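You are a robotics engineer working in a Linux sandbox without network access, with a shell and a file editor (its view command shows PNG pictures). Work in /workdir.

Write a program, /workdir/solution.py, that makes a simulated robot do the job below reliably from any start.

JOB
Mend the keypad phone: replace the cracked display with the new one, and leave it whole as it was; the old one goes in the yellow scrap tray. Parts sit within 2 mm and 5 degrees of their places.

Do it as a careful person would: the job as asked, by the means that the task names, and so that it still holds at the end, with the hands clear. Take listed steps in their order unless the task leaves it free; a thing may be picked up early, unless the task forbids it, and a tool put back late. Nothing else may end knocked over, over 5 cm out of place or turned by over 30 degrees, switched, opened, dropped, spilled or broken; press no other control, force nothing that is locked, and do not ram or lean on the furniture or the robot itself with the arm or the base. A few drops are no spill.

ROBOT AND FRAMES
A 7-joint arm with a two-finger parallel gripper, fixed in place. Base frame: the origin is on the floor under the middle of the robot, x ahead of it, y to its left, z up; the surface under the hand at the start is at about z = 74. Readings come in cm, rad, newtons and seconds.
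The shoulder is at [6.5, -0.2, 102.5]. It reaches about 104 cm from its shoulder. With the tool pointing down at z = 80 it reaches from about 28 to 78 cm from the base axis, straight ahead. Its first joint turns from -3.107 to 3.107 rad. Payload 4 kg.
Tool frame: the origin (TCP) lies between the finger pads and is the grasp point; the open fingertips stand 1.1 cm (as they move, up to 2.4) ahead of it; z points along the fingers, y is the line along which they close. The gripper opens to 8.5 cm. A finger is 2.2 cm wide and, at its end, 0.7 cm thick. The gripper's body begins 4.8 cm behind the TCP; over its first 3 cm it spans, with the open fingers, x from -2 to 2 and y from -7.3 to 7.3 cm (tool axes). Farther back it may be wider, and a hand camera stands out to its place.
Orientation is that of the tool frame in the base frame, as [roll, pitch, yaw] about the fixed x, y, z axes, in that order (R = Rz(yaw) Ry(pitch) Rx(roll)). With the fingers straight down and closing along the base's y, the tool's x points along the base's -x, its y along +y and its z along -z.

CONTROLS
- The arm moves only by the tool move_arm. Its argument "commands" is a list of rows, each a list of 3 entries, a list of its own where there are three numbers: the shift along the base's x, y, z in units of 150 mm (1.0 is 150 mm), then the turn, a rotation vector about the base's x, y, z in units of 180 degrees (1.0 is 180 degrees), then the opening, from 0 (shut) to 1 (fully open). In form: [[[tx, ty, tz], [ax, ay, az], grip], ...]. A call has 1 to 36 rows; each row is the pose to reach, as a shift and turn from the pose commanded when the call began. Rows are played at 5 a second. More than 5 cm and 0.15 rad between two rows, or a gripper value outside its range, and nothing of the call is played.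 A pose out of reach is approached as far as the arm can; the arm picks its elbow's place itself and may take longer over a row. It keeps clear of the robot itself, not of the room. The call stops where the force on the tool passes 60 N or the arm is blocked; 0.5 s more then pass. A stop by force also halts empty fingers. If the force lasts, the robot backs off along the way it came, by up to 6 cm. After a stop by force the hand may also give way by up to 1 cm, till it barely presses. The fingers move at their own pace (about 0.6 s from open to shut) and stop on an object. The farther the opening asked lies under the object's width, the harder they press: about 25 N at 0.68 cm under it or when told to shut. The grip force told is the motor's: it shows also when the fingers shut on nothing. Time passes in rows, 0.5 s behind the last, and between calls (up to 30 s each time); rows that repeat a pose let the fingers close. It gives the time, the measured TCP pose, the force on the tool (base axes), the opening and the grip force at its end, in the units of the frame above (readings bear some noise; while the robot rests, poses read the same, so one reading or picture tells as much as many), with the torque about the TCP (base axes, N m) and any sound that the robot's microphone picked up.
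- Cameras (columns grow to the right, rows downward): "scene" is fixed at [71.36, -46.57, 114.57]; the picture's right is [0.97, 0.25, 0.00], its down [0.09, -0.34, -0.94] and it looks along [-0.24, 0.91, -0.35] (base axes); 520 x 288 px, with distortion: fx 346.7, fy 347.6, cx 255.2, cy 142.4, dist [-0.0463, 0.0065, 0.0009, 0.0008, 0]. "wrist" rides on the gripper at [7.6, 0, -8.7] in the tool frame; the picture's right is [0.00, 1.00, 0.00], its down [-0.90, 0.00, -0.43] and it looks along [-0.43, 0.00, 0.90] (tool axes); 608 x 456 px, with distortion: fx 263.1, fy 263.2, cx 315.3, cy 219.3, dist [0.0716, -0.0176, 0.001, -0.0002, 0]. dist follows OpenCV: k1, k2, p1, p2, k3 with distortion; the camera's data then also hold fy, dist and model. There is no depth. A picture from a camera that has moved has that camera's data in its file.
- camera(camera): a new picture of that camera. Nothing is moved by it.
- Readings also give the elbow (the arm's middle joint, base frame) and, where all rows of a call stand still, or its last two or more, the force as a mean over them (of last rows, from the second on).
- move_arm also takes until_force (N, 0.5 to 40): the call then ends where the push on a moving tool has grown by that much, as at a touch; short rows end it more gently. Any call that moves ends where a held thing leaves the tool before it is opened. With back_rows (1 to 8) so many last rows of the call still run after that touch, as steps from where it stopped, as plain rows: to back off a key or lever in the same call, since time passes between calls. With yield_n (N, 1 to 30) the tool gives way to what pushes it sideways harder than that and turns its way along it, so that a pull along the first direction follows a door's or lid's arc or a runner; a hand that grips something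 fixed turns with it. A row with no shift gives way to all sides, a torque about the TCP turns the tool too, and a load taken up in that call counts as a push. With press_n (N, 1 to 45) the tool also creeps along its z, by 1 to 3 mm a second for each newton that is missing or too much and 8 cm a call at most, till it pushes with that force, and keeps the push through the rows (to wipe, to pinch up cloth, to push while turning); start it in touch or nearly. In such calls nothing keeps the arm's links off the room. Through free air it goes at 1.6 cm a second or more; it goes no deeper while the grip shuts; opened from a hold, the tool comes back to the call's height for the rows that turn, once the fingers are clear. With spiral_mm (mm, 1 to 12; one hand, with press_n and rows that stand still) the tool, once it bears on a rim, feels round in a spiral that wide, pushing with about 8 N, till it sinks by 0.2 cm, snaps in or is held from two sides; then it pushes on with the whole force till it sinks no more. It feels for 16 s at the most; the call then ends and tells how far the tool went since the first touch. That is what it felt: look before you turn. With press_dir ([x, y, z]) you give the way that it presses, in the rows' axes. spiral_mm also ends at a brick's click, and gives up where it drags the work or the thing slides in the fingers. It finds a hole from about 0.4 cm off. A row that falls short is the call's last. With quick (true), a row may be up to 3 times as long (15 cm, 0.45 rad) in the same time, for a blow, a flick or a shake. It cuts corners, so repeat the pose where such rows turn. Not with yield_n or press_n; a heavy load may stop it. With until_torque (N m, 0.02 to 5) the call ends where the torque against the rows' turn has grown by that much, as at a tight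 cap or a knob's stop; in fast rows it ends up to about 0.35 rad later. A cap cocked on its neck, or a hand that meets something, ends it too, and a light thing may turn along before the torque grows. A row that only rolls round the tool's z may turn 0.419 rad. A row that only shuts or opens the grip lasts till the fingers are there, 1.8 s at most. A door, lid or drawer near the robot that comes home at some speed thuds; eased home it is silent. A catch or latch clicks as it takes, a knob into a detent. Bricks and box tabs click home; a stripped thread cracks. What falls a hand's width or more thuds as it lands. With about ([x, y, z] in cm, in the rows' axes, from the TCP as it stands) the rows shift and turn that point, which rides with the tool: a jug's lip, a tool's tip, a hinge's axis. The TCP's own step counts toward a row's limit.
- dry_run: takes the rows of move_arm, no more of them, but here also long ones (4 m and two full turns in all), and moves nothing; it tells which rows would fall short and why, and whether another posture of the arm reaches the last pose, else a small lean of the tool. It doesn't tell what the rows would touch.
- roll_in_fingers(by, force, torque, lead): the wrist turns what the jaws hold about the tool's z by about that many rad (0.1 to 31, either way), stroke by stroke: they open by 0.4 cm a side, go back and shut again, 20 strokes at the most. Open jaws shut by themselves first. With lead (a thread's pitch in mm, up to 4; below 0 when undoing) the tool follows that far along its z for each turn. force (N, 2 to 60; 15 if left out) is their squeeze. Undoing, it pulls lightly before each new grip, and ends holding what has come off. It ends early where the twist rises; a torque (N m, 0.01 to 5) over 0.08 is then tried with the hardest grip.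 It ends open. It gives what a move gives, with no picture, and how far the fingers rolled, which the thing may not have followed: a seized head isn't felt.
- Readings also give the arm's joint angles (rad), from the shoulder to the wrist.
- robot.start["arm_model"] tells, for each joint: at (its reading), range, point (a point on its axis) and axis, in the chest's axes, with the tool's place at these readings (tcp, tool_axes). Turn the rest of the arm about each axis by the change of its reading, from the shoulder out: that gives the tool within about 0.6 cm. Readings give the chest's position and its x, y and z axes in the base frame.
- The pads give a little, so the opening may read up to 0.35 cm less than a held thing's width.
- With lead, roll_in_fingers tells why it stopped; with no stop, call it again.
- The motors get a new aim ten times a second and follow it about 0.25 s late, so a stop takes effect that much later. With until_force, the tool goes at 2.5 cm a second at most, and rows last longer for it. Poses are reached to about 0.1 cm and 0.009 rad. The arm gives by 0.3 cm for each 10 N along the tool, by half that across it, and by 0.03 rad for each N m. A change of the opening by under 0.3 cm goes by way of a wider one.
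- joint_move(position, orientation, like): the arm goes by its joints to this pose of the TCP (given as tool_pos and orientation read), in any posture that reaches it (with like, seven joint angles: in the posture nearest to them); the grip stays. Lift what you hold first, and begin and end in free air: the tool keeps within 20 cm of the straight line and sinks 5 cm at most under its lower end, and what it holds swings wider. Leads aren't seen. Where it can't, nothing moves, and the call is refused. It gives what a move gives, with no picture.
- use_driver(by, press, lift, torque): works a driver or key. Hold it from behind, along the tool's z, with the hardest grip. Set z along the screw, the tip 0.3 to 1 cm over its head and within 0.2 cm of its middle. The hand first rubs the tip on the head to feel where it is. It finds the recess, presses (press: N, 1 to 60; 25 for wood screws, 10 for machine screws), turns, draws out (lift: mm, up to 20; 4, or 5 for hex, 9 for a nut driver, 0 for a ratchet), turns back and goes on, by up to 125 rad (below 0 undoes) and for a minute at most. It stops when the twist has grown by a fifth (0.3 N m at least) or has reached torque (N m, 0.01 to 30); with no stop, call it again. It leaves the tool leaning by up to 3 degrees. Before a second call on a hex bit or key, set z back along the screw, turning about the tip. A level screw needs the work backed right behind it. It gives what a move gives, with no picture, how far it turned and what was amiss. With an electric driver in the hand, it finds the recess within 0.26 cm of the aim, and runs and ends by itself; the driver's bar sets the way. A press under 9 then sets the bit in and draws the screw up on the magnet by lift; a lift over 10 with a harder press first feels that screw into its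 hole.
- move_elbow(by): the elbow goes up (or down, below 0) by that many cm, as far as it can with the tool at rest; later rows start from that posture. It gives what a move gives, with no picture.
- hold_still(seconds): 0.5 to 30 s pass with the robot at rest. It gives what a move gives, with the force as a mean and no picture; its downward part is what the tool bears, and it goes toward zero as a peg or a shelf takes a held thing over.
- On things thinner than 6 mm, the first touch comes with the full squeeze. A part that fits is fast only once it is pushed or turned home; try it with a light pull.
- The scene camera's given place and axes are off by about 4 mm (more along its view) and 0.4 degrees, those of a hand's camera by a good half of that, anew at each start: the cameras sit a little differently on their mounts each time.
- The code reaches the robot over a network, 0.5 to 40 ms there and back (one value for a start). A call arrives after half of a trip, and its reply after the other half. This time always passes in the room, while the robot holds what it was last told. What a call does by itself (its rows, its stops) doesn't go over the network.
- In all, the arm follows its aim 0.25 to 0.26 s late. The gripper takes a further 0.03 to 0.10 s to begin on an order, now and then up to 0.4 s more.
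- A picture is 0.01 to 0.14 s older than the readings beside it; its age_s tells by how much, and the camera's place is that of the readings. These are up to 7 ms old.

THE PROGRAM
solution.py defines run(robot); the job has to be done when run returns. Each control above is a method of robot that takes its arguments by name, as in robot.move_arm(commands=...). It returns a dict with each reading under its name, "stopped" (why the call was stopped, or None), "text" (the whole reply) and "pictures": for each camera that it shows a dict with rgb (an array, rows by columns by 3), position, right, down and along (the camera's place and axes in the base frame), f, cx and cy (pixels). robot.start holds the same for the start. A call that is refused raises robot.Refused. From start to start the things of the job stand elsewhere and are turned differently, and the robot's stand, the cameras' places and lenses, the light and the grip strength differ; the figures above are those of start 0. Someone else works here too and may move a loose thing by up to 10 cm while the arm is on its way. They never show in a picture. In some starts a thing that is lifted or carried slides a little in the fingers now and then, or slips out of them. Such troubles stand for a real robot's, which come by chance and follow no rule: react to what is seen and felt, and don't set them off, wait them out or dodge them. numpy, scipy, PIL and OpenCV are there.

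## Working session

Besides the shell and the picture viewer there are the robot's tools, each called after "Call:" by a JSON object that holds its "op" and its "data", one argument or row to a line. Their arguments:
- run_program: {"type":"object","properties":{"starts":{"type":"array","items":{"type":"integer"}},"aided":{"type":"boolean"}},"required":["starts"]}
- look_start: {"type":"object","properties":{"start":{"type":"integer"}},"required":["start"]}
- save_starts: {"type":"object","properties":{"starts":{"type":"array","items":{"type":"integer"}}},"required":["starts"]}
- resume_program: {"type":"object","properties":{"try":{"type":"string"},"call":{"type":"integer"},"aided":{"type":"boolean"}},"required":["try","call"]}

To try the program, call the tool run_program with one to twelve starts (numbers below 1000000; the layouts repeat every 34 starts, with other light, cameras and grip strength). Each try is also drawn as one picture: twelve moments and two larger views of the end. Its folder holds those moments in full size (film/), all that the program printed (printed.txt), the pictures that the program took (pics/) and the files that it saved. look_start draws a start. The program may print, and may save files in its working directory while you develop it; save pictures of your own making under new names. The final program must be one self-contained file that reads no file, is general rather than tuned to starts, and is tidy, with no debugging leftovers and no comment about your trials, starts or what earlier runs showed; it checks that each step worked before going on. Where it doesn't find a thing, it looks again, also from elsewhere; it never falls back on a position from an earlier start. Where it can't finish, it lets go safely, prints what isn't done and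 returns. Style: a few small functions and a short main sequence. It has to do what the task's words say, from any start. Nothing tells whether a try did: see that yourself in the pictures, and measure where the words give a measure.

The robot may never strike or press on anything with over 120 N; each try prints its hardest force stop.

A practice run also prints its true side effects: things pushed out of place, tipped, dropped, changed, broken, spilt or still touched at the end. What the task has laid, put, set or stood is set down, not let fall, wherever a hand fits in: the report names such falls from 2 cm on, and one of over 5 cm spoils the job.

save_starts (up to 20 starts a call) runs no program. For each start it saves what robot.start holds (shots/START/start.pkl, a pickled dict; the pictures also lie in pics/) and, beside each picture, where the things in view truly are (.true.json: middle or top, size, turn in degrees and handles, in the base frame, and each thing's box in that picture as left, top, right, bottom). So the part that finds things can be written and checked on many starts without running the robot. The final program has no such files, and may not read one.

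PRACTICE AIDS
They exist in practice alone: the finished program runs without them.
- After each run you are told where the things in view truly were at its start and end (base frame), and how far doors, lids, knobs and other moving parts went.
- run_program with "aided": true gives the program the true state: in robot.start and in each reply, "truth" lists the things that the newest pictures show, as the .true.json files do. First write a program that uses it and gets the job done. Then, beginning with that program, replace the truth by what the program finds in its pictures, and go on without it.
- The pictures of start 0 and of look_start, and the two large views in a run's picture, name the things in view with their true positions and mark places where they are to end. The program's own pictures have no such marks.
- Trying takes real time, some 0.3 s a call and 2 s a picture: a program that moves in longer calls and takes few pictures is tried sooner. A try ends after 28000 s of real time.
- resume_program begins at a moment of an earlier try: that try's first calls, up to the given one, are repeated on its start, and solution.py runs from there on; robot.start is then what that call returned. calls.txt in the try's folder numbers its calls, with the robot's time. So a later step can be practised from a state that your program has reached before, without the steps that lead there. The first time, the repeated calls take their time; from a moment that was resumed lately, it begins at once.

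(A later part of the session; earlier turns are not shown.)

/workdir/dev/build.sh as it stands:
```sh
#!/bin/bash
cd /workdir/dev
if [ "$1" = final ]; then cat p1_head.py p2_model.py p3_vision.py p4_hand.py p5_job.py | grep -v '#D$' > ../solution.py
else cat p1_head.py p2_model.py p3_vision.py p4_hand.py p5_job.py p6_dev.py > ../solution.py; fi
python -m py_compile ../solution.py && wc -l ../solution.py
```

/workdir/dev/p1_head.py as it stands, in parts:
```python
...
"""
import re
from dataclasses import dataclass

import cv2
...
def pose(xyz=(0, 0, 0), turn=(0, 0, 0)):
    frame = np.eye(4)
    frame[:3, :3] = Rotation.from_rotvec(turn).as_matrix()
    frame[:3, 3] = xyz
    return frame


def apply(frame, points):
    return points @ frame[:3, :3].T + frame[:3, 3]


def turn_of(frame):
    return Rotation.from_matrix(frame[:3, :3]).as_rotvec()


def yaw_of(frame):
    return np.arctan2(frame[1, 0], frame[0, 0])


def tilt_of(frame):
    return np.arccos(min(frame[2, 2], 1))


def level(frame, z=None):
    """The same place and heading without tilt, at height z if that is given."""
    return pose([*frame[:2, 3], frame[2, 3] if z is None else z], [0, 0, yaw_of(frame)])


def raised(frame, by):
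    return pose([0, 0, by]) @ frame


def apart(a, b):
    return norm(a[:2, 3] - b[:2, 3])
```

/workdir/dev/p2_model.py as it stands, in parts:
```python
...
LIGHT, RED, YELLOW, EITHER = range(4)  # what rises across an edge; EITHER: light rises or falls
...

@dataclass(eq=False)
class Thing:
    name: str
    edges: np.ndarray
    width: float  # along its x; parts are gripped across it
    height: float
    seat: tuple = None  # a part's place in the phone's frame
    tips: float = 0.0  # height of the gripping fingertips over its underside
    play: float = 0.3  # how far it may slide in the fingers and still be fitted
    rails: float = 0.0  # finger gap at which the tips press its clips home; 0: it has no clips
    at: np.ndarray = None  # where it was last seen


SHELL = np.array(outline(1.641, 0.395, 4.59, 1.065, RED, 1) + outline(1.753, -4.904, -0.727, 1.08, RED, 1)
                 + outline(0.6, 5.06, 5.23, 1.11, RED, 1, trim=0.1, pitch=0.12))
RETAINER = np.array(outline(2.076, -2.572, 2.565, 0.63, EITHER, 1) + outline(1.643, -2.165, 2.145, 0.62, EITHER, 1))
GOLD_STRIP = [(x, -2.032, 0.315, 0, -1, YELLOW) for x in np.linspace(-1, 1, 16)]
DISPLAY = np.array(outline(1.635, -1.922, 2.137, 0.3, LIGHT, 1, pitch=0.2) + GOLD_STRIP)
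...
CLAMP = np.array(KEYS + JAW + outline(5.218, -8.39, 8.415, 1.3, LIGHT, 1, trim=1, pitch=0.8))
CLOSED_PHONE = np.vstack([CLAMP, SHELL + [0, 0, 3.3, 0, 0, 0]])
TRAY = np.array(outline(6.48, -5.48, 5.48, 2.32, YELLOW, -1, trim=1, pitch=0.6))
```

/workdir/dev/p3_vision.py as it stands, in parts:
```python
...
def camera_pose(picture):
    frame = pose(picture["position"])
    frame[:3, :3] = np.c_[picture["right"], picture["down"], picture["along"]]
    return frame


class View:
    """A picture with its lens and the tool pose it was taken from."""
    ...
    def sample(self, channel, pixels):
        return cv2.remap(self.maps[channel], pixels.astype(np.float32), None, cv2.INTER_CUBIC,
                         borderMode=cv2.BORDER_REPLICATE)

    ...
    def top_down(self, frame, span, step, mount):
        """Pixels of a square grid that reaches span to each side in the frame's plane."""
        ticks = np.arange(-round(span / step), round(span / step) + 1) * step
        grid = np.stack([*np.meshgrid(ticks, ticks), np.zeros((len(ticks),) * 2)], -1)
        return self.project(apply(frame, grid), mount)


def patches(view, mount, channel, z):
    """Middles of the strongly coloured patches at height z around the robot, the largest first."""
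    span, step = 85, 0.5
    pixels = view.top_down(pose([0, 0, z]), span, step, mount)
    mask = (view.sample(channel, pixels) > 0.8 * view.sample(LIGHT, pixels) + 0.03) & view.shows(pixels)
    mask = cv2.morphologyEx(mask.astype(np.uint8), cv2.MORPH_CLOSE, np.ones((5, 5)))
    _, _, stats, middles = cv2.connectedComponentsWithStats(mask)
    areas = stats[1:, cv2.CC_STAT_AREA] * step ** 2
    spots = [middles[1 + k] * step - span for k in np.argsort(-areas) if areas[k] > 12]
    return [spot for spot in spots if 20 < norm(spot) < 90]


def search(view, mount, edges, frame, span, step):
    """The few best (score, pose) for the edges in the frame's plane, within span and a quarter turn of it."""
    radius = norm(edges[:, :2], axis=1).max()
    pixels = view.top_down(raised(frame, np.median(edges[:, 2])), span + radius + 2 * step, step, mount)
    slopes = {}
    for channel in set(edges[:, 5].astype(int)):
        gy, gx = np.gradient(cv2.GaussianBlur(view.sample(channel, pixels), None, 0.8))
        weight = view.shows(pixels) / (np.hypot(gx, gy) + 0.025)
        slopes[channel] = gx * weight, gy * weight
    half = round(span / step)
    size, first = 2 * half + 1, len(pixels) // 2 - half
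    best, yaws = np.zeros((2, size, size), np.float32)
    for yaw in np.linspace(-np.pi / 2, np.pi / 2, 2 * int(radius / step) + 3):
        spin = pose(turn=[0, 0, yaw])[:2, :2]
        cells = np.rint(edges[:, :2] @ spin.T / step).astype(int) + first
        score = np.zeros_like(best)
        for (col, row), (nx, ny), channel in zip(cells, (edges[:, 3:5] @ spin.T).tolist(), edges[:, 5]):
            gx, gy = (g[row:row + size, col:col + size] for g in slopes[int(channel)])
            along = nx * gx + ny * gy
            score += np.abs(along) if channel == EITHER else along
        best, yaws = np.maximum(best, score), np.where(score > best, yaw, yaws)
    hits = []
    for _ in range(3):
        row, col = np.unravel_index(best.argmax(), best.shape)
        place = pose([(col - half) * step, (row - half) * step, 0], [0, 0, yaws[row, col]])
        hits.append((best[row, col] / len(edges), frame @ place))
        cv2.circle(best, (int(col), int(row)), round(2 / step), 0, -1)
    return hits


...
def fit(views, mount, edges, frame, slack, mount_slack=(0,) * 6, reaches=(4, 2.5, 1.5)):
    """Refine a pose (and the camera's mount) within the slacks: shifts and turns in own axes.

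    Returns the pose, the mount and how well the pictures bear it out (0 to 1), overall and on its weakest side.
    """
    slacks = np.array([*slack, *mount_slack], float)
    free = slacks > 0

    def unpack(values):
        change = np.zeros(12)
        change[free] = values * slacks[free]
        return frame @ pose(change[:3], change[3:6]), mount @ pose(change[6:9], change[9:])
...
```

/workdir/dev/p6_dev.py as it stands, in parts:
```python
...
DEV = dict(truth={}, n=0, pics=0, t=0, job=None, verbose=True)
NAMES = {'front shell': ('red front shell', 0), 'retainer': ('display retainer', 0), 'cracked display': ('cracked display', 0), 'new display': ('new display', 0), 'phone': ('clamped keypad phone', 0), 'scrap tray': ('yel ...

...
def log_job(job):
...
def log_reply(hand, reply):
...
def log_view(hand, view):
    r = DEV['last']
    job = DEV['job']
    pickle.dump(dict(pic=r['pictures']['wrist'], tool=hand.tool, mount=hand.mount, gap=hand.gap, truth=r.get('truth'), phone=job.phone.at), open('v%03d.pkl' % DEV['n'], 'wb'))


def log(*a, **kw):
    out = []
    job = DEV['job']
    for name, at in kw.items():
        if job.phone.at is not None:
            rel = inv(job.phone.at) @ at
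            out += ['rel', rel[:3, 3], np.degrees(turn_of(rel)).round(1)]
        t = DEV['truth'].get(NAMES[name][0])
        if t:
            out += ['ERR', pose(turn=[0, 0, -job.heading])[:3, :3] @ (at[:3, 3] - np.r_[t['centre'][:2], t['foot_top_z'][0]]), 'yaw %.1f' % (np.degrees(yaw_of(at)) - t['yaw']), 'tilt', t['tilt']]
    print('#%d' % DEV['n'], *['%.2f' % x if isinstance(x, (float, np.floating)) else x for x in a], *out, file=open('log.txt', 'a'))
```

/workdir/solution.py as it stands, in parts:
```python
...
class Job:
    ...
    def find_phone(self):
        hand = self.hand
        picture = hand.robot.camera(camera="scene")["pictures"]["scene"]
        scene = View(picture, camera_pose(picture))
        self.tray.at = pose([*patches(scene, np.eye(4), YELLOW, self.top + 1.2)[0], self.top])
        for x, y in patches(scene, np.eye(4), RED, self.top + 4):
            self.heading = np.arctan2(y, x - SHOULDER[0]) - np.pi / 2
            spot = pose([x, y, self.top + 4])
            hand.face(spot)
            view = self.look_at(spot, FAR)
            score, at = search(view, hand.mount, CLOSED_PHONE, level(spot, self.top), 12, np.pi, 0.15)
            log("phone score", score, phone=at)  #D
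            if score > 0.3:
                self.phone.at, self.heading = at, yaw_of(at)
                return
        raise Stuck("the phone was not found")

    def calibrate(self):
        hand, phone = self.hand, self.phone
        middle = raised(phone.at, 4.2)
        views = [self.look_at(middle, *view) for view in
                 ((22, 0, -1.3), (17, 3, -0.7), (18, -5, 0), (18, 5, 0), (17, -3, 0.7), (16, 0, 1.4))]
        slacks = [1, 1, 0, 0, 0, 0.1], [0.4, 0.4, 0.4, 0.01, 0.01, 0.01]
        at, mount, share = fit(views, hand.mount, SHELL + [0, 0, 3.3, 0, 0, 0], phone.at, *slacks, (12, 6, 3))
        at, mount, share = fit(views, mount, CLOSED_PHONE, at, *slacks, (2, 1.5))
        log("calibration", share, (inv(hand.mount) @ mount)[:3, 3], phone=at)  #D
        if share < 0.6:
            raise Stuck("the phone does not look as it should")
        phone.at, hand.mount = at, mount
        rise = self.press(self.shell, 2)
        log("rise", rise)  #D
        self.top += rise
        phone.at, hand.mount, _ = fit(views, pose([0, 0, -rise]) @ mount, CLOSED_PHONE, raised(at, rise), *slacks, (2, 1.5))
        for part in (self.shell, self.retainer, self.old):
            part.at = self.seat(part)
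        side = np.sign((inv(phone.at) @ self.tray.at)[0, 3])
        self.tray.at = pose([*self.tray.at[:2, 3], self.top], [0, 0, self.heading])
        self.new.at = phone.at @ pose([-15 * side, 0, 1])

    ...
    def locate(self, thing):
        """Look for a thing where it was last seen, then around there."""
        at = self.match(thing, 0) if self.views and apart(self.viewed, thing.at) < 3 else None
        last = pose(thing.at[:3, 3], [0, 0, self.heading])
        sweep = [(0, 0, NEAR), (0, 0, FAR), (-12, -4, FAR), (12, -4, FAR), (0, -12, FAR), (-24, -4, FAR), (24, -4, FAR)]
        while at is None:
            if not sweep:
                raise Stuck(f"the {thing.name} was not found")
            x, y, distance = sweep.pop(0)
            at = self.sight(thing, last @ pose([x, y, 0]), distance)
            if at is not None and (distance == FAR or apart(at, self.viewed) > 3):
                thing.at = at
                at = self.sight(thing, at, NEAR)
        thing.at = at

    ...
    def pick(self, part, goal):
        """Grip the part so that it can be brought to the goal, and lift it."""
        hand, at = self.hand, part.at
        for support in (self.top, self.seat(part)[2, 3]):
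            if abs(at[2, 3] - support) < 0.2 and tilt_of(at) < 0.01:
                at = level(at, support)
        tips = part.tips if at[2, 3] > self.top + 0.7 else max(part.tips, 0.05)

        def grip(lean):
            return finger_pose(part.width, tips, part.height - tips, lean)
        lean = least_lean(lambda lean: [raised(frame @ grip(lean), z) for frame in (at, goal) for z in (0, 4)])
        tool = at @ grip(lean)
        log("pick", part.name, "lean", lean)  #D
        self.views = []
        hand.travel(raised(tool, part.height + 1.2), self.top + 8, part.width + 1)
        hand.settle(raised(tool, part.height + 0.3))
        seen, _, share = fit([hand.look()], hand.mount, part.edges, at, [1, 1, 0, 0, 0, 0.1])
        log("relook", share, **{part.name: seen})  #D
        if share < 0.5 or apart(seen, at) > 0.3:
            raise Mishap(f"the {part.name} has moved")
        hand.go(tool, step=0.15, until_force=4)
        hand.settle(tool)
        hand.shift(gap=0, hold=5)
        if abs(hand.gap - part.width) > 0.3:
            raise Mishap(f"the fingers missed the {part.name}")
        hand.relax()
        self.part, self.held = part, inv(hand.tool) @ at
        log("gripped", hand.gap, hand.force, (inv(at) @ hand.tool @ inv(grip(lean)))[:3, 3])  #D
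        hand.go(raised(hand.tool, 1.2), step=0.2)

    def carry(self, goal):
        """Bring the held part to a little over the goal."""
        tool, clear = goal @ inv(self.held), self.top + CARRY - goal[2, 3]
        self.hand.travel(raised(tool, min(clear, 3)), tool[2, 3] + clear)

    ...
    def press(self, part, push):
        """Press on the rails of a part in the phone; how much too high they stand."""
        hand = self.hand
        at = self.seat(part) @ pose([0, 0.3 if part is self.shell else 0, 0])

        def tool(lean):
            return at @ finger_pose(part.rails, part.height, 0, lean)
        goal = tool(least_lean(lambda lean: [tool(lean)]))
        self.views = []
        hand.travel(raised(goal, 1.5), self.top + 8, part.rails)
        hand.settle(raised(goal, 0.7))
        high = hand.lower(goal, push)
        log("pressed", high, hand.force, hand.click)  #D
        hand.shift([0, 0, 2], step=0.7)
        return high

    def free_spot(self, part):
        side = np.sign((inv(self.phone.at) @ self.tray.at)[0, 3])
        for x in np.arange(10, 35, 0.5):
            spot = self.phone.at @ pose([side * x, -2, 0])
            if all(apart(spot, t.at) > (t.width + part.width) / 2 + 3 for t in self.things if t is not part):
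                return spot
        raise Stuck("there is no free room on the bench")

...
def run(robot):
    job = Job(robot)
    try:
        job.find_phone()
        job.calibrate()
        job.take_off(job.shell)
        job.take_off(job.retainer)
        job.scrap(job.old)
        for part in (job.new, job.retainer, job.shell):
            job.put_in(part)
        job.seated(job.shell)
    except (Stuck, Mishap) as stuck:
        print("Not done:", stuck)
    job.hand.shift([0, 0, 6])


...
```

```bash
cd /workdir/dev; mkdir -p bak; cp p*.py bak/
python - <<'E'
import re
s=open('p1_head.py').read()
s=s.replace("import re\nfrom dataclasses","import re\nfrom contextlib import suppress\nfrom dataclasses")
s=s.replace('''def apart(a, b):
    return norm(a[:2, 3] - b[:2, 3])
''','''def apart(a, b):
    return norm(a[:2, 3] - b[:2, 3])
''')
open('p1_head.py','w').write(s)

s=open('p2_model.py').read()
a=s.index('@dataclass'); b=s.index('SHELL = ')
s=s[:a]+'''@dataclass(eq=False)
class Thing:
    name: str
    edges: np.ndarray
    width: float  # along its x; parts are gripped across it
    length: float
    height: float
    seat: tuple = None  # a part's place in the phone's frame
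    tips: float = 0.12  # height of the gripping fingertips over its underside
    play: float = 0.0  # how far it may slide in the fingers and still be fitted
    rails: float = 0.0  # finger gap at which the tips press its clips home; 0: it has no clips
    cracked: bool = None  # for displays: whether the glass shows cracks
    turns: tuple = (0, np.pi)  # the headings that look different
    at: np.ndarray = None  # where it was last seen


'''+s[b:]
open('p2_model.py','w').write(s)

s=open('p3_vision.py').read()
s=s.replace('''def search(view''','''def shows_cracks(views, mount, display):
    """Whether the glass of a display at this pose has lines in it."""
    def roughness(view):
        glass = view.sample(LIGHT, view.top_down(raised(display, 0.3), 1.2, 0.06, mount))
        return (cv2.GaussianBlur(glass, None, 1) - cv2.GaussianBlur(glass, None, 3))[3:-3, 3:-3].std()
    return max(map(roughness, views)) > 0.018


def search(view''')
open('p3_vision.py','w').write(s)
E
cat > p4_hand.py <<'E'
# ---------------------------------------------------------------- the hand

OPEN = 8.5
GRIP = pose(turn=np.array([1, 1, 0]) * np.pi / np.sqrt(2))  # the tool's axes in a gripped part's frame
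GIVE = np.array([0.015, 0.015, 0.03])  # how far the arm gives per newton
SHOULDER, WRIST, REACH = np.array([6.3, 0, 102.5]), np.array([0, 0, -31]), 71.5
HIGH = 110  # height at which the hand is clear of everything on the bench


class Mishap(Exception):
    """A step went wrong and may be tried again."""


def fingertip(gap):
    """How far the fingertips stand ahead of the TCP."""
    return np.interp(gap, [0, 2, 3.65, 4.22, 5.05, 6, 7.04, 8.52], [2.38, 2.43, 2.3, 2.23, 2.09, 1.9, 1.64, 1.09])


def bearing(frame):
    return np.arctan2(frame[1, 3] - SHOULDER[1], frame[0, 3] - SHOULDER[0])


def least_lean(tools):
    """The smallest lean at which the wrist reaches all the poses that tools(lean) gives."""
    def stretch(lean):
        return max(REACH, *(norm(apply(tool, WRIST) - SHOULDER) for tool in tools(lean)))
    return min(sorted(np.arange(-30, 46) * 0.02, key=abs), key=stretch)


def finger_pose(gap, tips, depth, lean):
    """Tool pose in a part's frame with the fingers' lowest corner at height tips, leaning along y.

    What of the pads lies within depth over that corner is centred on the part.
    """
    slant = abs(lean) + 1e-6
    aside = np.sign(lean) * max(0, 1.1 * np.cos(slant) - depth / np.tan(slant) / 2)
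    return pose([0, aside, tips + 1.1 * np.sin(slant)], [lean, 0, 0]) @ GRIP @ pose([0, 0, -fingertip(gap)])


class Hand:
    """The gripper with its camera, force sensor and microphone. A move that is stopped raises Mishap."""

    def __init__(self, robot):
        self.robot = robot
        self.opening = OPEN
        self.zero = np.zeros(3)
        self.click = None  # the last sound of a clip: "snap" or "pop"
        self.read(robot.start)
        self.mount = inv(self.tool) @ camera_pose(robot.start["pictures"]["wrist"])

    def read(self, reply):
        self.tool = pose(reply["tool_pos"], Rotation.from_euler("xyz", reply["orientation"]).as_rotvec())
        self.gap = reply["finger_gap"]
        self.force = np.array(reply.get("mean force", reply["contact_force"])) - self.zero
        for heard in re.findall(r"heard:.*", reply["text"]):
            self.click = ([self.click] + re.findall("snap|pop", heard))[-1]
        log_reply(self, reply)  #D

    def call(self, control, **arguments):
        try:
            reply = control(**arguments)
        except self.robot.Refused as refusal:
            raise Mishap(f"a move was refused: {refusal}")
        self.read(reply)
        if reply["stopped"]:
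            raise Mishap(f"the hand was {reply['stopped']}")

    def shift(self, by=(0, 0, 0), turn=(0, 0, 0), gap=None, step=3.0, hold=0, **options):
        """Move straight by a shift and turn, then stand still for some rows."""
        self.opening = self.opening if gap is None else gap
        count = int(np.clip(np.ceil(max(norm(by) / step, norm(turn) / 0.12)), 1, 36 - hold))
        shares = np.minimum(np.arange(1, count + hold + 1) / count, 1)
        rows = [[(s * np.array(by) / 15).tolist(), (s * np.array(turn) / np.pi).tolist(), self.opening / OPEN]
                for s in shares]
        self.call(self.robot.move_arm, commands=rows, **options)

    def miss(self, goal):
        return goal[:3, 3] - self.tool[:3, 3], turn_of(goal @ inv(self.tool))

    def go(self, goal, **options):
        self.shift(*self.miss(goal), **options)

    def settle(self, goal, step=0.4):
        """Correct until the tool stands at the goal as closely as the arm can; zero the force there."""
        self.go(goal, step=step, hold=3, until_force=5)
        for _ in range(6):
            by, turn = self.miss(goal)
            by, turn = by * (abs(by) > [0.06, 0.06, 0.1]), turn * (abs(turn) > 0.0055)
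            if not by.any() and not turn.any():
                break
            self.shift(0.6 * by, 0.6 * turn, hold=3)
        self.zero, self.force = self.zero + self.force, np.zeros(3)

    def travel(self, goal, floor, gap=None):
        """Go to the goal; the way across stays above the height floor, and a touch ends the way down."""
        floor = max(floor, min(self.tool[2, 3], goal[2, 3]))
        if self.tool[2, 3] < floor - 0.1:
            self.go(raised(self.tool, floor - self.tool[2, 3]), step=1.5)
        self.go(raised(goal, max(0, floor - goal[2, 3])), gap=gap)
        if goal[2, 3] < floor - 0.1:
            self.go(goal, step=0.5, until_force=5)

    def relax(self, push=0.0):
        """Give way until only a downward push is left."""
        for _ in range(5):
            load = self.force - [0, 0, push]
            if abs(load).max() < 1.5:
                break
            self.shift(0.8 * GIVE * load, hold=3)

    def lower(self, goal, push):
        """Step down along the goal's line, giving way to guides, until it pushes that hard; the height left."""
        while self.force[2] < push:
            by, _ = self.miss(goal)
            if by[2] > 0.6:
                raise Mishap("nothing took the hand's push")
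            by = GIVE * self.force if norm(self.force) > 1.5 else 0.6 * by * (abs(by) > 0.06)
            self.shift([*by[:2], -0.1], hold=2)
        return self.tool[2, 3] - goal[2, 3]

    def touch_down(self, floor):
        """Sink slowly until something bears the hand, at most to the height floor."""
        with suppress(Mishap):
            while self.tool[2, 3] > floor and self.force[2] < 3:
                self.shift([0, 0, -3], step=0.1, until_force=2.5)

    def look(self):
        self.shift(hold=1)
        view = View(self.robot.camera(camera="wrist")["pictures"]["wrist"], self.tool)
        log_view(self, view)  #D
        return view

    def viewpoint(self, frame, distance):
        """A tool pose within reach from which the camera looks at the frame's origin."""
        def tool(lean):
            camera = pose(turn=[lean, 0, 0]) @ GRIP @ self.mount
            camera[:3, 3] = -distance * camera[:3, 2]
            return frame @ camera @ inv(self.mount)
        return tool(least_lean(lambda lean: [tool(lean)]))

    def face(self, heading):
        """Rise, and turn to a heading in an elbow-up posture with a free wrist."""
        self.go(raised(self.tool, max(0, HIGH - self.tool[2, 3])), gap=OPEN)
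        tool = pose(turn=[0, 0, heading - np.pi / 2]) @ GRIP
        self.call(self.robot.joint_move,
                  position=[SHOULDER[0] + 45 * np.cos(heading), 45 * np.sin(heading), HIGH],
                  orientation=Rotation.from_matrix(tool[:3, :3]).as_euler("xyz").tolist(),
                  like=[heading, 0.6, 0, 1.5, 0, 1.1, 0])


E
cat > p5_job.py <<'E'
# ---------------------------------------------------------------- finding things

NEAR, FAR = (17, 0), (27, 0.25)  # distance and lean of the camera's looks
SWEEP = ((0, 0), (-12, -4), (12, -4), (0, -12), (-24, -4), (24, -4))  # where to look round a thing's last place
LEVELS = (0.2, 1.3, 2.6, 3.9)  # heights over the bench at which a part is searched for
FLAT, FREE = [1, 1, 0, 0, 0, 0.1], [1, 1, 1, 0.2, 0.2, 0.2]  # slacks of what stands and of what may lie askew


def best(hits, count=1):
    return sorted(hits, key=lambda hit: -hit[0])[:count]


class Finder:
    """Finds things on the bench with the hand's camera."""

    def __init__(self, hand):
        self.hand = hand
        self.top, self.heading = 74.0, 0.0  # of the bench; set once the phone is found and felt
        self.views, self.viewed = [], None  # the latest pictures since the last touch, and their aim

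    def spots(self, channel, height):
        """Coloured patches over the bench, as the scene camera sees them, then as the raised hand does."""
        hand, z, ahead = self.hand, self.top + height, bearing(self.hand.tool)
        picture = hand.robot.camera(camera="scene")["pictures"]["scene"]
        yield from patches(View(picture, camera_pose(picture)), np.eye(4), channel, z)
        for turn in (0, -0.7, 0.7):
            hand.face(ahead + turn)
            yield from patches(hand.look(), hand.mount, channel, z)

    def look_at(self, spot, distance, lean=0.0, aside=0.0, swing=0.0):
        frame = pose(spot[:3, 3], [0, 0, self.heading + swing]) @ pose([aside, 0, 0], [lean, 0, 0])
        tool, floor = self.hand.viewpoint(frame, distance), self.top + 8
        self.hand.travel(raised(tool, max(0, floor - tool[2, 3])), floor, OPEN)
        return self.hand.look()

    def refine(self, thing, guess):
        """(quality, pose) of the thing in the latest pictures, near a guess."""
        mount, reach = self.hand.mount, 8 if thing.edges is TRAY else 4
        at, _, quality = fit(self.views, mount, thing.edges, guess, FREE if thing.seat else FLAT,
                             reaches=(reach, 2.5, 1.5))
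        likely = -0.4 < at[2, 3] - self.top < 5.5 and thing.cracked in (None, shows_cracks(self.views, mount, at))
        return quality * likely, at if tilt_of(at) > 0.06 else level(at)

    def guesses(self, thing, around, span):
        """The likeliest poses of the thing in the latest pictures."""
        frames = [level(around, self.top + z) @ pose(turn=[0, 0, turn])
                  for z in (LEVELS if thing.seat else [0]) for turn in thing.turns]
        step = 0.4 if thing.edges is TRAY else 0.15
        hits = [hit for view in self.views for frame in frames
                for hit in search(view, self.hand.mount, thing.edges, frame, span, step)]
        return [at for _, at in best(hits, 12)]

    def sight(self, thing, guess, distance, lean):
        """Look at a guessed pose from two sides; (quality, pose) of what there is most like the thing."""
        spot = raised(guess, min(thing.height, 4))
        aim = np.r_[spot[:3, 3], distance]
        if not self.views or norm(aim - self.viewed) > 3:
            self.views = [self.look_at(spot, distance, lean + more, aside) for more, aside in ((0.4, -3), (0, 3))]
            self.viewed = aim
        hits = [self.refine(thing, guess)]
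        if hits[0][0] < (0.8 if thing.seat else 0.6):
            hits += [self.refine(thing, at) for at in self.guesses(thing, guess, 0.6 * distance)]
        if thing.edges is RETAINER:  # its inner and outer edges look alike
            at = best(hits)[0][1]
            hits += [self.refine(thing, at @ pose(0.43 * way)) for way in (*np.eye(3)[:2], *-np.eye(3)[:2])]
        log("sight", thing.name, distance, len(hits), best(hits)[0][0], **{thing.name: best(hits)[0][1]})  #D
        return best(hits)[0]

    def locate(self, thing):
        """Look for a thing where it was last seen, then round there; the longer it takes, the less will do."""
        last = pose(thing.at[:3, 3], [0, 0, self.heading])
        looks = [(thing.at, NEAR)] + [(last @ pose([x, y, 0]), FAR) for x, y in SWEEP]
        hits = []
        for count, (guess, look) in enumerate(looks):
            quality, at = self.sight(thing, guess, *look)
            if quality > 0.35:
                hits = best(hits + [self.sight(thing, at, *NEAR)])
            if hits and hits[0][0] > (0.75 if thing.seat else 0.55) * (1 - 0.05 * count):
                thing.at = hits[0][1]
                return
        raise Mishap(f"the {thing.name} was not found")

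    def stays(self, thing, view):
        """Whether the picture shows the thing where it was last seen."""
        at, _, quality = fit([view], self.hand.mount, thing.edges, thing.at, FLAT)
        log("stays", thing.name, quality, **{thing.name: at})  #D
        return quality > 0.3 and apart(at, thing.at) < 0.3

    def calibrate(self, spot):
        """Fit the closed phone and the camera's mount to pictures from all round a spot; the phone's pose or None."""
        hand, self.heading = self.hand, bearing(spot) - np.pi / 2
        hand.face(bearing(spot))
        view = self.look_at(spot, *FAR)
        frames = [pose([*spot[:2, 3], self.top], [0, 0, self.heading + turn]) for turn in (0, np.pi)]
        score, at = best(hit for frame in frames for hit in search(view, hand.mount, CLOSED_PHONE, frame, 12, 0.15))[0]
        log("phone score", score, phone=at)  #D
        if score < 0.25:
            return None
        self.heading = yaw_of(at)
        looks = (22, 0, 0, -1.3), (17, 0, 3, -0.7), (18, 0, -5, 0), (18, 0, 5, 0), (17, 0, -3, 0.7), (16, 0, 0, 1.4)
        views = [self.look_at(raised(at, 4.2), *look) for look in looks]
        at, mount, _ = fit(views, hand.mount, CLOSED_PHONE[len(CLAMP):], at, FLAT, MOUNT, (12, 6, 3))
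        at, mount, quality = fit(views, mount, CLOSED_PHONE, at, FLAT, MOUNT, (2, 1.5))
        log("calibration", quality, (inv(hand.mount) @ mount)[:3, 3], phone=at)  #D
        if quality < 0.5:
            return None
        hand.mount, self.survey = mount, views
        return at

    def correct_height(self, at, rise):
        """Take the bench to be higher by what was felt; the phone's pose."""
        self.top += rise
        at, self.hand.mount, _ = fit(self.survey, pose([0, 0, -rise]) @ self.hand.mount, CLOSED_PHONE,
                                     raised(at, rise), FLAT, MOUNT, (2, 1.5))
        return at


MOUNT = [0.4, 0.4, 0.4, 0.01, 0.01, 0.01]


# ---------------------------------------------------------------- the job

CARRY = 4.9  # height over the bench at which a carried part clears the keys
TRIES = 8


class Job:
    def __init__(self, robot):
        self.hand = Hand(robot)
        self.finder = Finder(self.hand)
        self.phone = Thing("phone", CLAMP, 10.5, 17, 4.5)
        self.tray = Thing("scrap tray", TRAY, 13, 11, 2.4, turns=(0,))
        self.shell = Thing("front shell", SHELL, 5.05, 11.4, 1.12, (0, 0, 3.3), play=0.8, rails=3.7)
        self.retainer = Thing("retainer", RETAINER, 4.2, 5.2, 0.66, (0, 2.4, 3.59), rails=3.3, turns=(0,))
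        self.old = Thing("cracked display", DISPLAY, 3.6, 4.6, 0.33, (0, 2.4, 3.82), tips=-0.08, cracked=True)
        self.new = Thing("new display", DISPLAY, 3.6, 4.6, 0.33, (0, 2.4, 3.82), tips=-0.08, cracked=False)
        self.things = [self.phone, self.tray, self.shell, self.retainer, self.old, self.new]
        self.part, self.held = None, None  # what the fingers hold, and its pose in the tool frame
        log_job(self)  #D

    # ---- places

    def seat(self, part):
        return self.phone.at @ pose(part.seat)

    def seated(self, part):
        off = inv(self.seat(part)) @ part.at
        log("OFF", part.name, off[:3, 3], np.degrees(turn_of(off)))  #D
        return norm(off[:2, 3]) < 0.15 and abs(off[2, 3]) < 0.25 and norm(turn_of(off)) < 0.05

    def free_spot(self, part, avoid):
        """Free room on the bench between phone and tray, as far as can be from one of the two."""
        def clear(spot, thing):
            other = inv(spot) @ thing.at
            room = abs(other[:2, 3]) - abs(other[:2, :2]) @ [thing.width, thing.length] / 2
            return thing is part or (room > [part.width / 2 + 3, part.length / 2 + 1]).any()
        way = self.tray.at[:3, 3] - self.phone.at[:3, 3]
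        spots = [pose(share * way) @ self.phone.at for share in np.linspace(0, 1, 100)]
        spots = [spot for spot in spots if all(clear(spot, thing) for thing in self.things)]
        if not spots:
            raise Mishap("there is no free room on the bench")
        return max(spots, key=lambda spot: apart(spot, avoid.at))

    # ---- handling

    def approach(self, thing, tool, height, gap):
        """Stand the fingers a little over a tool pose, and see that the thing is still there."""
        self.finder.views = []
        self.hand.travel(raised(tool, height + 0.8), self.finder.top + 8, gap)
        self.hand.settle(raised(tool, height))
        if not self.finder.stays(thing, self.hand.look()):
            raise Mishap(f"the {thing.name} has moved")

    def pick(self, part, goal):
        """Grip the part so that it can be brought to the goal, and lift it."""
        hand, at = self.hand, part.at
        if self.seated(part):
            at = level(at, self.seat(part)[2, 3])
        elif at[2, 3] < self.finder.top + 0.2 and tilt_of(at) < 0.01:
            at = level(at, self.finder.top)

        def grip(lean):
            return finger_pose(part.width, part.tips, part.height - part.tips, lean)
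        lean = least_lean(lambda lean: [raised(frame @ grip(lean), z) for frame in (at, goal) for z in (0, 4)])
        log("pick", part.name, "lean", lean)  #D
        self.approach(part, at @ grip(lean), part.height + 0.3, part.width + 1)
        hand.settle(at @ grip(lean), step=0.15)
        hand.shift(gap=0, hold=5)
        if abs(hand.gap - part.width) > 0.3:
            raise Mishap(f"the fingers missed the {part.name}")
        hand.relax()
        self.part, self.held = part, inv(hand.tool) @ at
        log("gripped", hand.gap, hand.force, (inv(at) @ hand.tool @ inv(grip(lean)))[:3, 3])  #D
        hand.shift([0, 0, 1.2], step=0.2)
        hand.click = None

    def carry(self, goal):
        """Bring the held part to a little over the goal."""
        tool, clear = goal @ inv(self.held), self.finder.top + CARRY - goal[2, 3]
        self.hand.travel(raised(tool, min(clear, 3)), tool[2, 3] + clear)

    def sits_right(self, view):
        """Measure anew how the part sits in the fingers; whether it can be fitted so."""
        part, planned = self.part, view.tool @ self.held
        slides = [pose([0, y, z], [tilt, 0, 0]) for tilt in (0, -0.15, 0.15) for z in (0, -0.4) for y in (0, -0.4, 0.4)]
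        fits = [fit([view], self.hand.mount, part.edges, planned @ slide, [1, 1, 1, 0.2, 0.02, 0.03]) for slide in slides]
        quality, at = best((quality - 0.1 * norm(at[:3, 3] - planned[:3, 3]), at) for at, _, quality in fits)[0]
        slide = inv(planned) @ at
        log("held", part.name, quality, slide[:3, 3], np.degrees(turn_of(slide)).round(1), **{part.name: at})  #D
        ray = (inv(planned) @ view.tool @ self.hand.mount)[1:3, 3]
        along, across = np.array([ray, [ray[1], -ray[0]]]) @ slide[1:3, 3] / norm(ray)
        if abs(along) < 0.3 and abs(across) < 0.07:  # one picture cannot tell so small a change of distance
            slide = pose([slide[0, 3], 0, 0], [turn_of(slide)[0] * (tilt_of(slide) > 0.03), 0, yaw_of(slide)])
        if quality > 0.5:
            self.held = self.held @ slide
        return quality > 0.5 and norm(slide[1:3, 3]) <= part.play + 0.3 and norm(turn_of(slide)) < 0.12

    def insert(self):
        """Lower the held part into its seat, and let go."""
        hand, tool = self.hand, self.seat(self.part) @ inv(self.held)
        hand.settle(raised(tool, 1.0 if self.part is self.shell else 0.6))
        high = hand.lower(tool, 7 if self.part.rails else 2.5)
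        log("lowered", high, hand.force, hand.click, (inv(tool) @ hand.tool)[:3, 3])  #D
        hand.relax(1.0)
        self.let_go()

    def put_down(self):
        """Lower what the fingers still hold until it touches, and let go."""
        if self.part and self.hand.gap > 1:
            self.hand.touch_down(self.finder.top + 1.5)
            log("touched", self.hand.force, **{self.part.name: self.hand.tool @ self.held})  #D
        self.let_go()

    def let_go(self):
        hand = self.hand
        if self.part:
            self.part.at = level(hand.tool @ self.held)
        self.part, self.finder.views = None, []
        with suppress(Mishap):
            hand.shift(gap=min(OPEN, hand.gap + 1), hold=3)
            hand.shift([0, 0, 2], step=0.7)

    def bring(self, part, goal, home=None):
        """Move a part to a goal in its home, or on the bench; there too if the home has moved or the part has slid."""
        self.pick(part, goal)
        self.carry(goal)
        view = self.hand.look() if home else None
        if home and not self.finder.stays(home, view):
            log("HOME MOVED")  #D
            self.carry(self.free_spot(part, home))
        elif home is self.phone:
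            if self.sits_right(view):
                return self.insert()
            log("REGRIP")  #D
            self.carry(self.free_spot(part, self.tray))
        self.put_down()

    def press(self, part, push):
        """Press on the rails of a part in the phone; how much too high they stand."""
        at = self.seat(part) @ pose([0, 0.3 if part is self.shell else 0, 0])

        def tool(lean):
            return at @ finger_pose(part.rails, part.height, 0, lean)
        goal = tool(least_lean(lambda lean: [tool(lean)]))
        self.approach(self.phone, goal, 0.7, part.rails)
        high = self.hand.lower(goal, push)
        log("pressed", high, self.hand.force, self.hand.click)  #D
        self.hand.shift([0, 0, 2], step=0.7)
        return high

    # ---- the steps: each looks first, and tells that it is done or else acts once

    def survey(self):
        """Find phone and tray, calibrate the camera on the phone, and feel its height."""
        finder, phone = self.finder, self.phone
        self.tray.at = next(finder.spots(YELLOW, 1.2), None)
        phone.at = next((at for at in map(finder.calibrate, finder.spots(RED, 4)) if at is not None), None)
        if phone.at is None or self.tray.at is None:
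            raise Mishap("the phone or the tray was not found")
        phone.at = finder.correct_height(phone.at, self.press(self.shell, 2))
        log("top", finder.top, phone=phone.at)  #D
        for part in (self.shell, self.retainer, self.old):
            part.at = self.seat(part)
        self.tray.at = pose([*self.tray.at[:2, 3], finder.top], [0, 0, finder.heading])
        self.new.at = raised(pose(0.4 * (phone.at[:3, 3] - self.tray.at[:3, 3])) @ phone.at, 1)
        return True

    def take_off(self, part):
        self.finder.locate(part)
        if part.at[2, 3] < self.finder.top + 2 and apart(part.at, self.phone.at) > 7:
            return True
        self.finder.locate(self.phone)
        self.bring(part, self.free_spot(part, self.tray))

    def scrap(self, part):
        self.finder.locate(self.tray)
        self.finder.locate(part)
        if (abs((inv(self.tray.at) @ part.at)[:3, 3]) < [5, 4, 1]).all():
            return True
        self.bring(part, raised(self.tray.at, 0.4), self.tray)

    def put_in(self, part):
        self.finder.locate(self.phone)
        self.finder.locate(part)
        if self.seated(part) and (not part.rails or self.press(part, 12) < 0.1 and self.hand.click == "snap"):
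            return True
        self.bring(part, self.seat(part), self.phone)

    def attempt(self, step, *parts):
        """Repeat a step until it is done; whether it is."""
        for _ in range(TRIES):
            try:
                if step(*parts):
                    return True
            except Mishap as mishap:
                print("Mishap:", mishap)
                log("MISHAP", mishap)  #D
                self.put_down()
        return False


def run(robot):
    job = Job(robot)
    steps = [("find the phone and the tray", job.survey),
             ("take off the front shell", job.take_off, job.shell),
             ("take off the retainer", job.take_off, job.retainer),
             ("put the cracked display in the tray", job.scrap, job.old),
             ("put in the new display", job.put_in, job.new),
             ("clip on the retainer", job.put_in, job.retainer),
             ("clip on the front shell", job.put_in, job.shell)]
    while steps and job.attempt(*steps[0][1:]):
        steps.pop(0)
    with suppress(Mishap):
        job.hand.shift([0, 0, 8], gap=OPEN)
    print("Not done: " + "; ".join(step[0] for step in steps) if steps else "The phone is mended.")


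E
python - <<'E'
s=open('/workdir/dev/p3_vision.py').read()
s=s.replace('''"""Middles of the strongly coloured patches at height z around the robot, the largest first."""''','''"""Places of the strongly coloured patches at height z around the robot, the largest first."""''')
s=s.replace("return [spot for spot in spots if 20 < norm(spot) < 90]","return [pose([*spot, z]) for spot in spots if 20 < norm(spot) < 90]")
open('/workdir/dev/p3_vision.py','w').write(s)
s=open('/workdir/dev/p6_dev.py').read()
s=s.replace("-job.heading","-job.finder.heading")
open('/workdir/dev/p6_dev.py','w').write(s)
E
cat > ev.py <<'E'
import sys,re,glob
import numpy as np
def nums(s): return [np.array(x.split(),float) for x in re.findall(r'\[([-\d. e]+)\]',s)]
for d in sorted(sum((glob.glob('/workdir/runs/%s*'%a) for a in sys.argv[1:]),[])):
    P=open(d+'/printed.txt').read().strip().split('\n')
    print('==',d.split('/')[-1], P[-1][:200], len(open(d+'/calls.txt').read().split('\n')))
    try: L=open(d+'/log.txt').read().split('\n')
    except: continue
    snaps=''; mins={}
    for l in L:
        w=l.split()
        if not w: continue
        show=False
        if 'heard: ' in l and re.fullmatch(r"\s+#\d+ \['heard: (pop|snap)'\]",l): snaps+=l.split(': ')[1][0]; continue
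        if w[1] in('MISHAP','REGRIP','HOME','INJECT'): show=True
        if w[1].startswith('['): show=not re.search('until_force|has grown|touch',l) and 'left the tool' not in l
        if w[1]=='MOVED': show=True
        q=re.search(r' (-?\d\.\d\d) ',l); q=q and float(q[1])
        if w[1]=='held':
            n=nums(l); show=np.abs(n[0]).max()>0.25 or np.abs(n[1]).max()>2.5 or q<.6
        if w[1] in('held','stays','calibration'): mins[w[1]]=min(mins.get(w[1],9),q)
        if w[1]=='sight':
            n=nums(l); err=np.abs(n[2]).max() if len(n)>2 else 0
            show=err>.25 or q<(.55 if w[2] in('phone','scrap') else .75)
        if w[1]=='top': mins['top']=w[2]
        if w[1]=='phone': mins['score']=w[3]
        if w[1]=='lowered': n=nums(l); show=abs(float(w[2]))>0.2 or np.abs(n[0][:2]).max()>3.5
        if w[1]=='pressed': show=abs(float(w[2]))>0.07
        if w[1]=='OFF': n=nums(l); show=0.12<np.abs(n[0]).max()<3 and np.abs(n[0][:2]).max()<3
        if show: print(' ',re.sub(' +',' ',l)[:170])
    print('  ',snaps,mins)
E
bash build.sh
```

```text
805 ../solution.py
```

Call:
{"op": "run_program", "data": {
  "starts": [8,31],
  "aided": true
}}

```text
start 8: the program ran to its end; ended at 455 s after 375 calls; force stops 0; side effects: none; picture: runs/014_start8/film.png
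truly, at the start (base frame, cm): new display middle [22.8, 65.9, 75.5], turned -56.0 degrees; phone keypad middle [38.3, 58.1, 78.1], turned -45.0 degrees; display retainer middle [42.0, 61.8, 77.9], turned -45.0 degrees; red front shell middle [40.3, 60.1, 77.9], turned -45.0 degrees; cracked display middle [42.0, 61.8, 78.0], turned -45.0 degrees; scrap top [67.9, 32.5, 74.4], turned -45.0 degrees; yellow scrap tray middle [67.9, 32.5, 75.2], turned -45.0 degrees
truly, at the end (base frame, cm): new display middle [42.0, 61.8, 78.0], turned -45.0 degrees; phone keypad middle [38.3, 58.1, 78.1], turned -45.0 degrees; display retainer middle [42.0, 61.8, 77.9], turned -45.0 degrees; red front shell middle [40.3, 60.1, 77.9], turned -45.0 degrees; cracked display middle [68.3, 32.5, 74.6], turned -45.0 degrees; scrap top [67.9, 32.5, 74.4], turned -45.0 degrees; clamped keypad phone middle [40.2, 60.0, 76.0], turned -45.0 degrees; display rest middle [22.8, 65.8, 74.6], turned -56.0 degrees; repair leaflet middle [69.5, 66.8, 87.3], turned -44.0 degrees; purple test plug middle [15.5, 74.0, 74.5], turned 45.0 degrees; blue test plug middle [12.5, 72.1, 74.6], turned 45.0 degrees; yellow test plug middle [10.4, 69.2, 74.6], turned 45.0 degrees; test speaker middle [17.0, 87.0, 78.5], turned -45.0 degrees; yellow scrap tray middle [67.9, 32.5, 75.2], turned -45.0 degrees
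Mishap: the fingers missed the new display
The phone is mended.

start 31: the program ran to its end; ended at 475 s after 385 calls; force stops 0; side effects: none; picture: runs/014_start31/film.png
truly, at the start (base frame, cm): new display middle [39.4, 76.1, 75.5], turned -56.0 degrees; phone keypad middle [41.9, 54.6, 78.1], turned -45.0 degrees; red front shell middle [43.8, 56.6, 77.9], turned -45.0 degrees; cracked display middle [45.5, 58.3, 78.0], turned -45.0 degrees; scrap top [71.4, 29.0, 74.4], turned -45.0 degrees; yellow scrap tray middle [71.4, 29.0, 75.2], turned -45.0 degrees
truly, at the end (base frame, cm): new display middle [45.5, 58.3, 78.0], turned -45.0 degrees; phone keypad middle [41.9, 54.6, 78.1], turned -45.0 degrees; display retainer middle [45.5, 58.3, 77.9], turned -45.0 degrees; red front shell middle [43.8, 56.6, 77.9], turned -45.0 degrees; cracked display middle [71.5, 29.0, 74.6], turned -45.0 degrees; scrap top [71.5, 29.0, 74.4], turned -45.0 degrees; clamped keypad phone middle [43.8, 56.5, 76.0], turned -45.0 degrees; display rest middle [39.4, 76.1, 74.6], turned -56.0 degrees; repair leaflet middle [68.3, 60.6, 87.3], turned -44.0 degrees; purple test plug middle [19.0, 70.5, 74.5], turned 45.0 degrees; blue test plug middle [16.0, 68.5, 74.6], turned 45.0 degrees; yellow test plug middle [13.9, 65.7, 74.6], turned 45.0 degrees; test speaker middle [20.5, 83.4, 78.5], turned -45.0 degrees; stock carton of wick middle [55.8, 93.4, 78.2], turned -47.0 degrees; yellow scrap tray middle [71.5, 29.0, 75.2], turned -45.0 degrees; stock carton of fuses middle [51.1, 98.1, 77.3], turned -41.0 degrees
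Mishap: the hand was stopped in row 6: the held thing left the tool; the commanded pose is now the measured one
The phone is mended.
```

```bash
cd /workdir; python dev/ev.py 014; grep -n -B8 -A10 "missed" runs/014_start8/log.txt | cut -c1-170
```

```text
== 014_start31 The phone is mended. 386
   #61 ["stopped in row 30: the force on the tool changed by as much as was asked; the commanded pose now lies on the row's line, as far along as the tool got"]
   #89 ["stopped in row 30: the force on the tool changed by as much as was asked; the commanded pose now lies on the row's line, as far along as the tool got"]
   #125 ["stopped in row 30: the force on the tool changed by as much as was asked; the commanded pose now lies on the row's line, as far along as the tool got"]
  #146 sight new display 17 13 0.23 rel [-25.52 -5.76 3.9 ] [ 0. 0. -35.8] ERR [ -8.56 -16.43 2.59] yaw -24.9 tilt 0
  #220 MISHAP the hand was stopped in row 6: the held thing left the tool; the commanded pose is now the measured one
   ppss {'score': '0.55', 'calibration': 0.82, 'stays': 0.44, 'top': '74.00', 'held': 0.79}
== 014_start8 The phone is mended. 376
   #62 ["stopped in row 4: the force on the tool changed by as much as was asked; the commanded pose now lies on the row's line, as far along as the tool got"]
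   #93 ["stopped in row 4: the force on the tool changed by as much as was asked; the commanded pose now lies on the row's line, as far along as the tool got"]
   #133 ["stopped in row 4: the force on the tool changed by as much as was asked; the commanded pose now lies on the row's line, as far along as the tool got"]
  #154 sight new display 17 13 0.65 rel [-16.41 -8.24 1.35] [ 0. 0. -10.8] ERR [0.08 0.04 0.02] yaw 0.2 tilt 0
   #166 MOVED new display [22.8, 65.9, 75.5] [22.2, 67.3, 75.5] -56.0 -71.0 0
  #167 MISHAP the fingers missed the new display
   #167 MOVED new display [22.2, 67.3, 75.5] [22.1, 67.7, 75.5] -71.0 -73.0 0
  #182 sight new display 17 13 1.00 rel [-18.21 -7.63 1.12] [ 1.1 -14.2 -27.4] ERR [0.03 0.03 0.6 ] yaw -0.1 tilt 14
  #182 sight new display 17 1 1.00 rel [-18.21 -7.63 1.12] [ 1.1 -14.3 -27.4] ERR [0.03 0.03 0.6 ] yaw -0.1 tilt 14
   ppss {'score': '0.57', 'calibration': 0.85, 'stays': 0.47, 'top': '73.98', 'held': 0.77}
48-#148 sight phone 17 1 0.75 rel [-0.   -0.01  0.  ] [0. 0. 0.] ERR [ 0.    0.15 -0.02] yaw 0.0 tilt 0
49-#154 sight new display 17 13 0.65 rel [-16.41  -8.24   1.35] [  0.    0.  -10.8] ERR [0.08 0.04 0.02] yaw 0.2 tilt 0
50-#160 sight new display 17 1 0.92 rel [-16.43  -8.23   1.4 ] [  0.    0.  -10.9] ERR [0.06 0.04 0.07] yaw 0.1 tilt 0
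51-#160 OFF new display [-16.43 -10.63  -2.42] [  0.     0.   -10.89]
52-#160 OFF new display [-16.43 -10.63  -2.42] [  0.     0.   -10.89]
53-#160 pick new display lean 0.04
54-#165 stays new display 1.00 rel [-16.41  -8.19   1.4 ] [  0.   0. -11.] ERR [0.07 0.08 0.07] yaw 0.1 tilt 0
55-   #166 MOVED new display [22.8, 65.9, 75.5] [22.2, 67.3, 75.5] -56.0 -71.0 0
56:#167 MISHAP the fingers missed the new display
57-   #167 MOVED new display [22.2, 67.3, 75.5] [22.1, 67.7, 75.5] -71.0 -73.0 0
58-#176 sight phone 17 1 0.77 rel [-0.    0.01  0.  ] [ 0.  0. -0.] ERR [ 0.    0.16 -0.02] yaw -0.0 tilt 0
59-#176 sight phone 17 1 0.77 rel [-0.    0.01  0.  ] [ 0.  0. -0.] ERR [ 0.    0.16 -0.02] yaw -0.0 tilt 0
60-#182 sight new display 17 13 1.00 rel [-18.21  -7.63   1.12] [  1.1 -14.2 -27.4] ERR [0.03 0.03 0.6 ] yaw -0.1 tilt 14
61-#182 sight new display 17 1 1.00 rel [-18.21  -7.63   1.12] [  1.1 -14.3 -27.4] ERR [0.03 0.03 0.6 ] yaw -0.1 tilt 14
62-#182 OFF new display [-18.21 -10.03  -2.7 ] [  1.11 -14.26 -27.39]
63-#182 OFF new display [-18.21 -10.03  -2.7 ] [  1.11 -14.26 -27.39]
64-#182 pick new display lean 0.30
65-#187 stays new display 0.86 rel [-18.19  -7.63   1.13] [  1.1 -14.3 -27.3] ERR [0.06 0.03 0.6 ] yaw 0.0 tilt 14
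66-#191 gripped 3.60 [-0.02 -0.1   0.  ] [0.   0.05 0.09]
```

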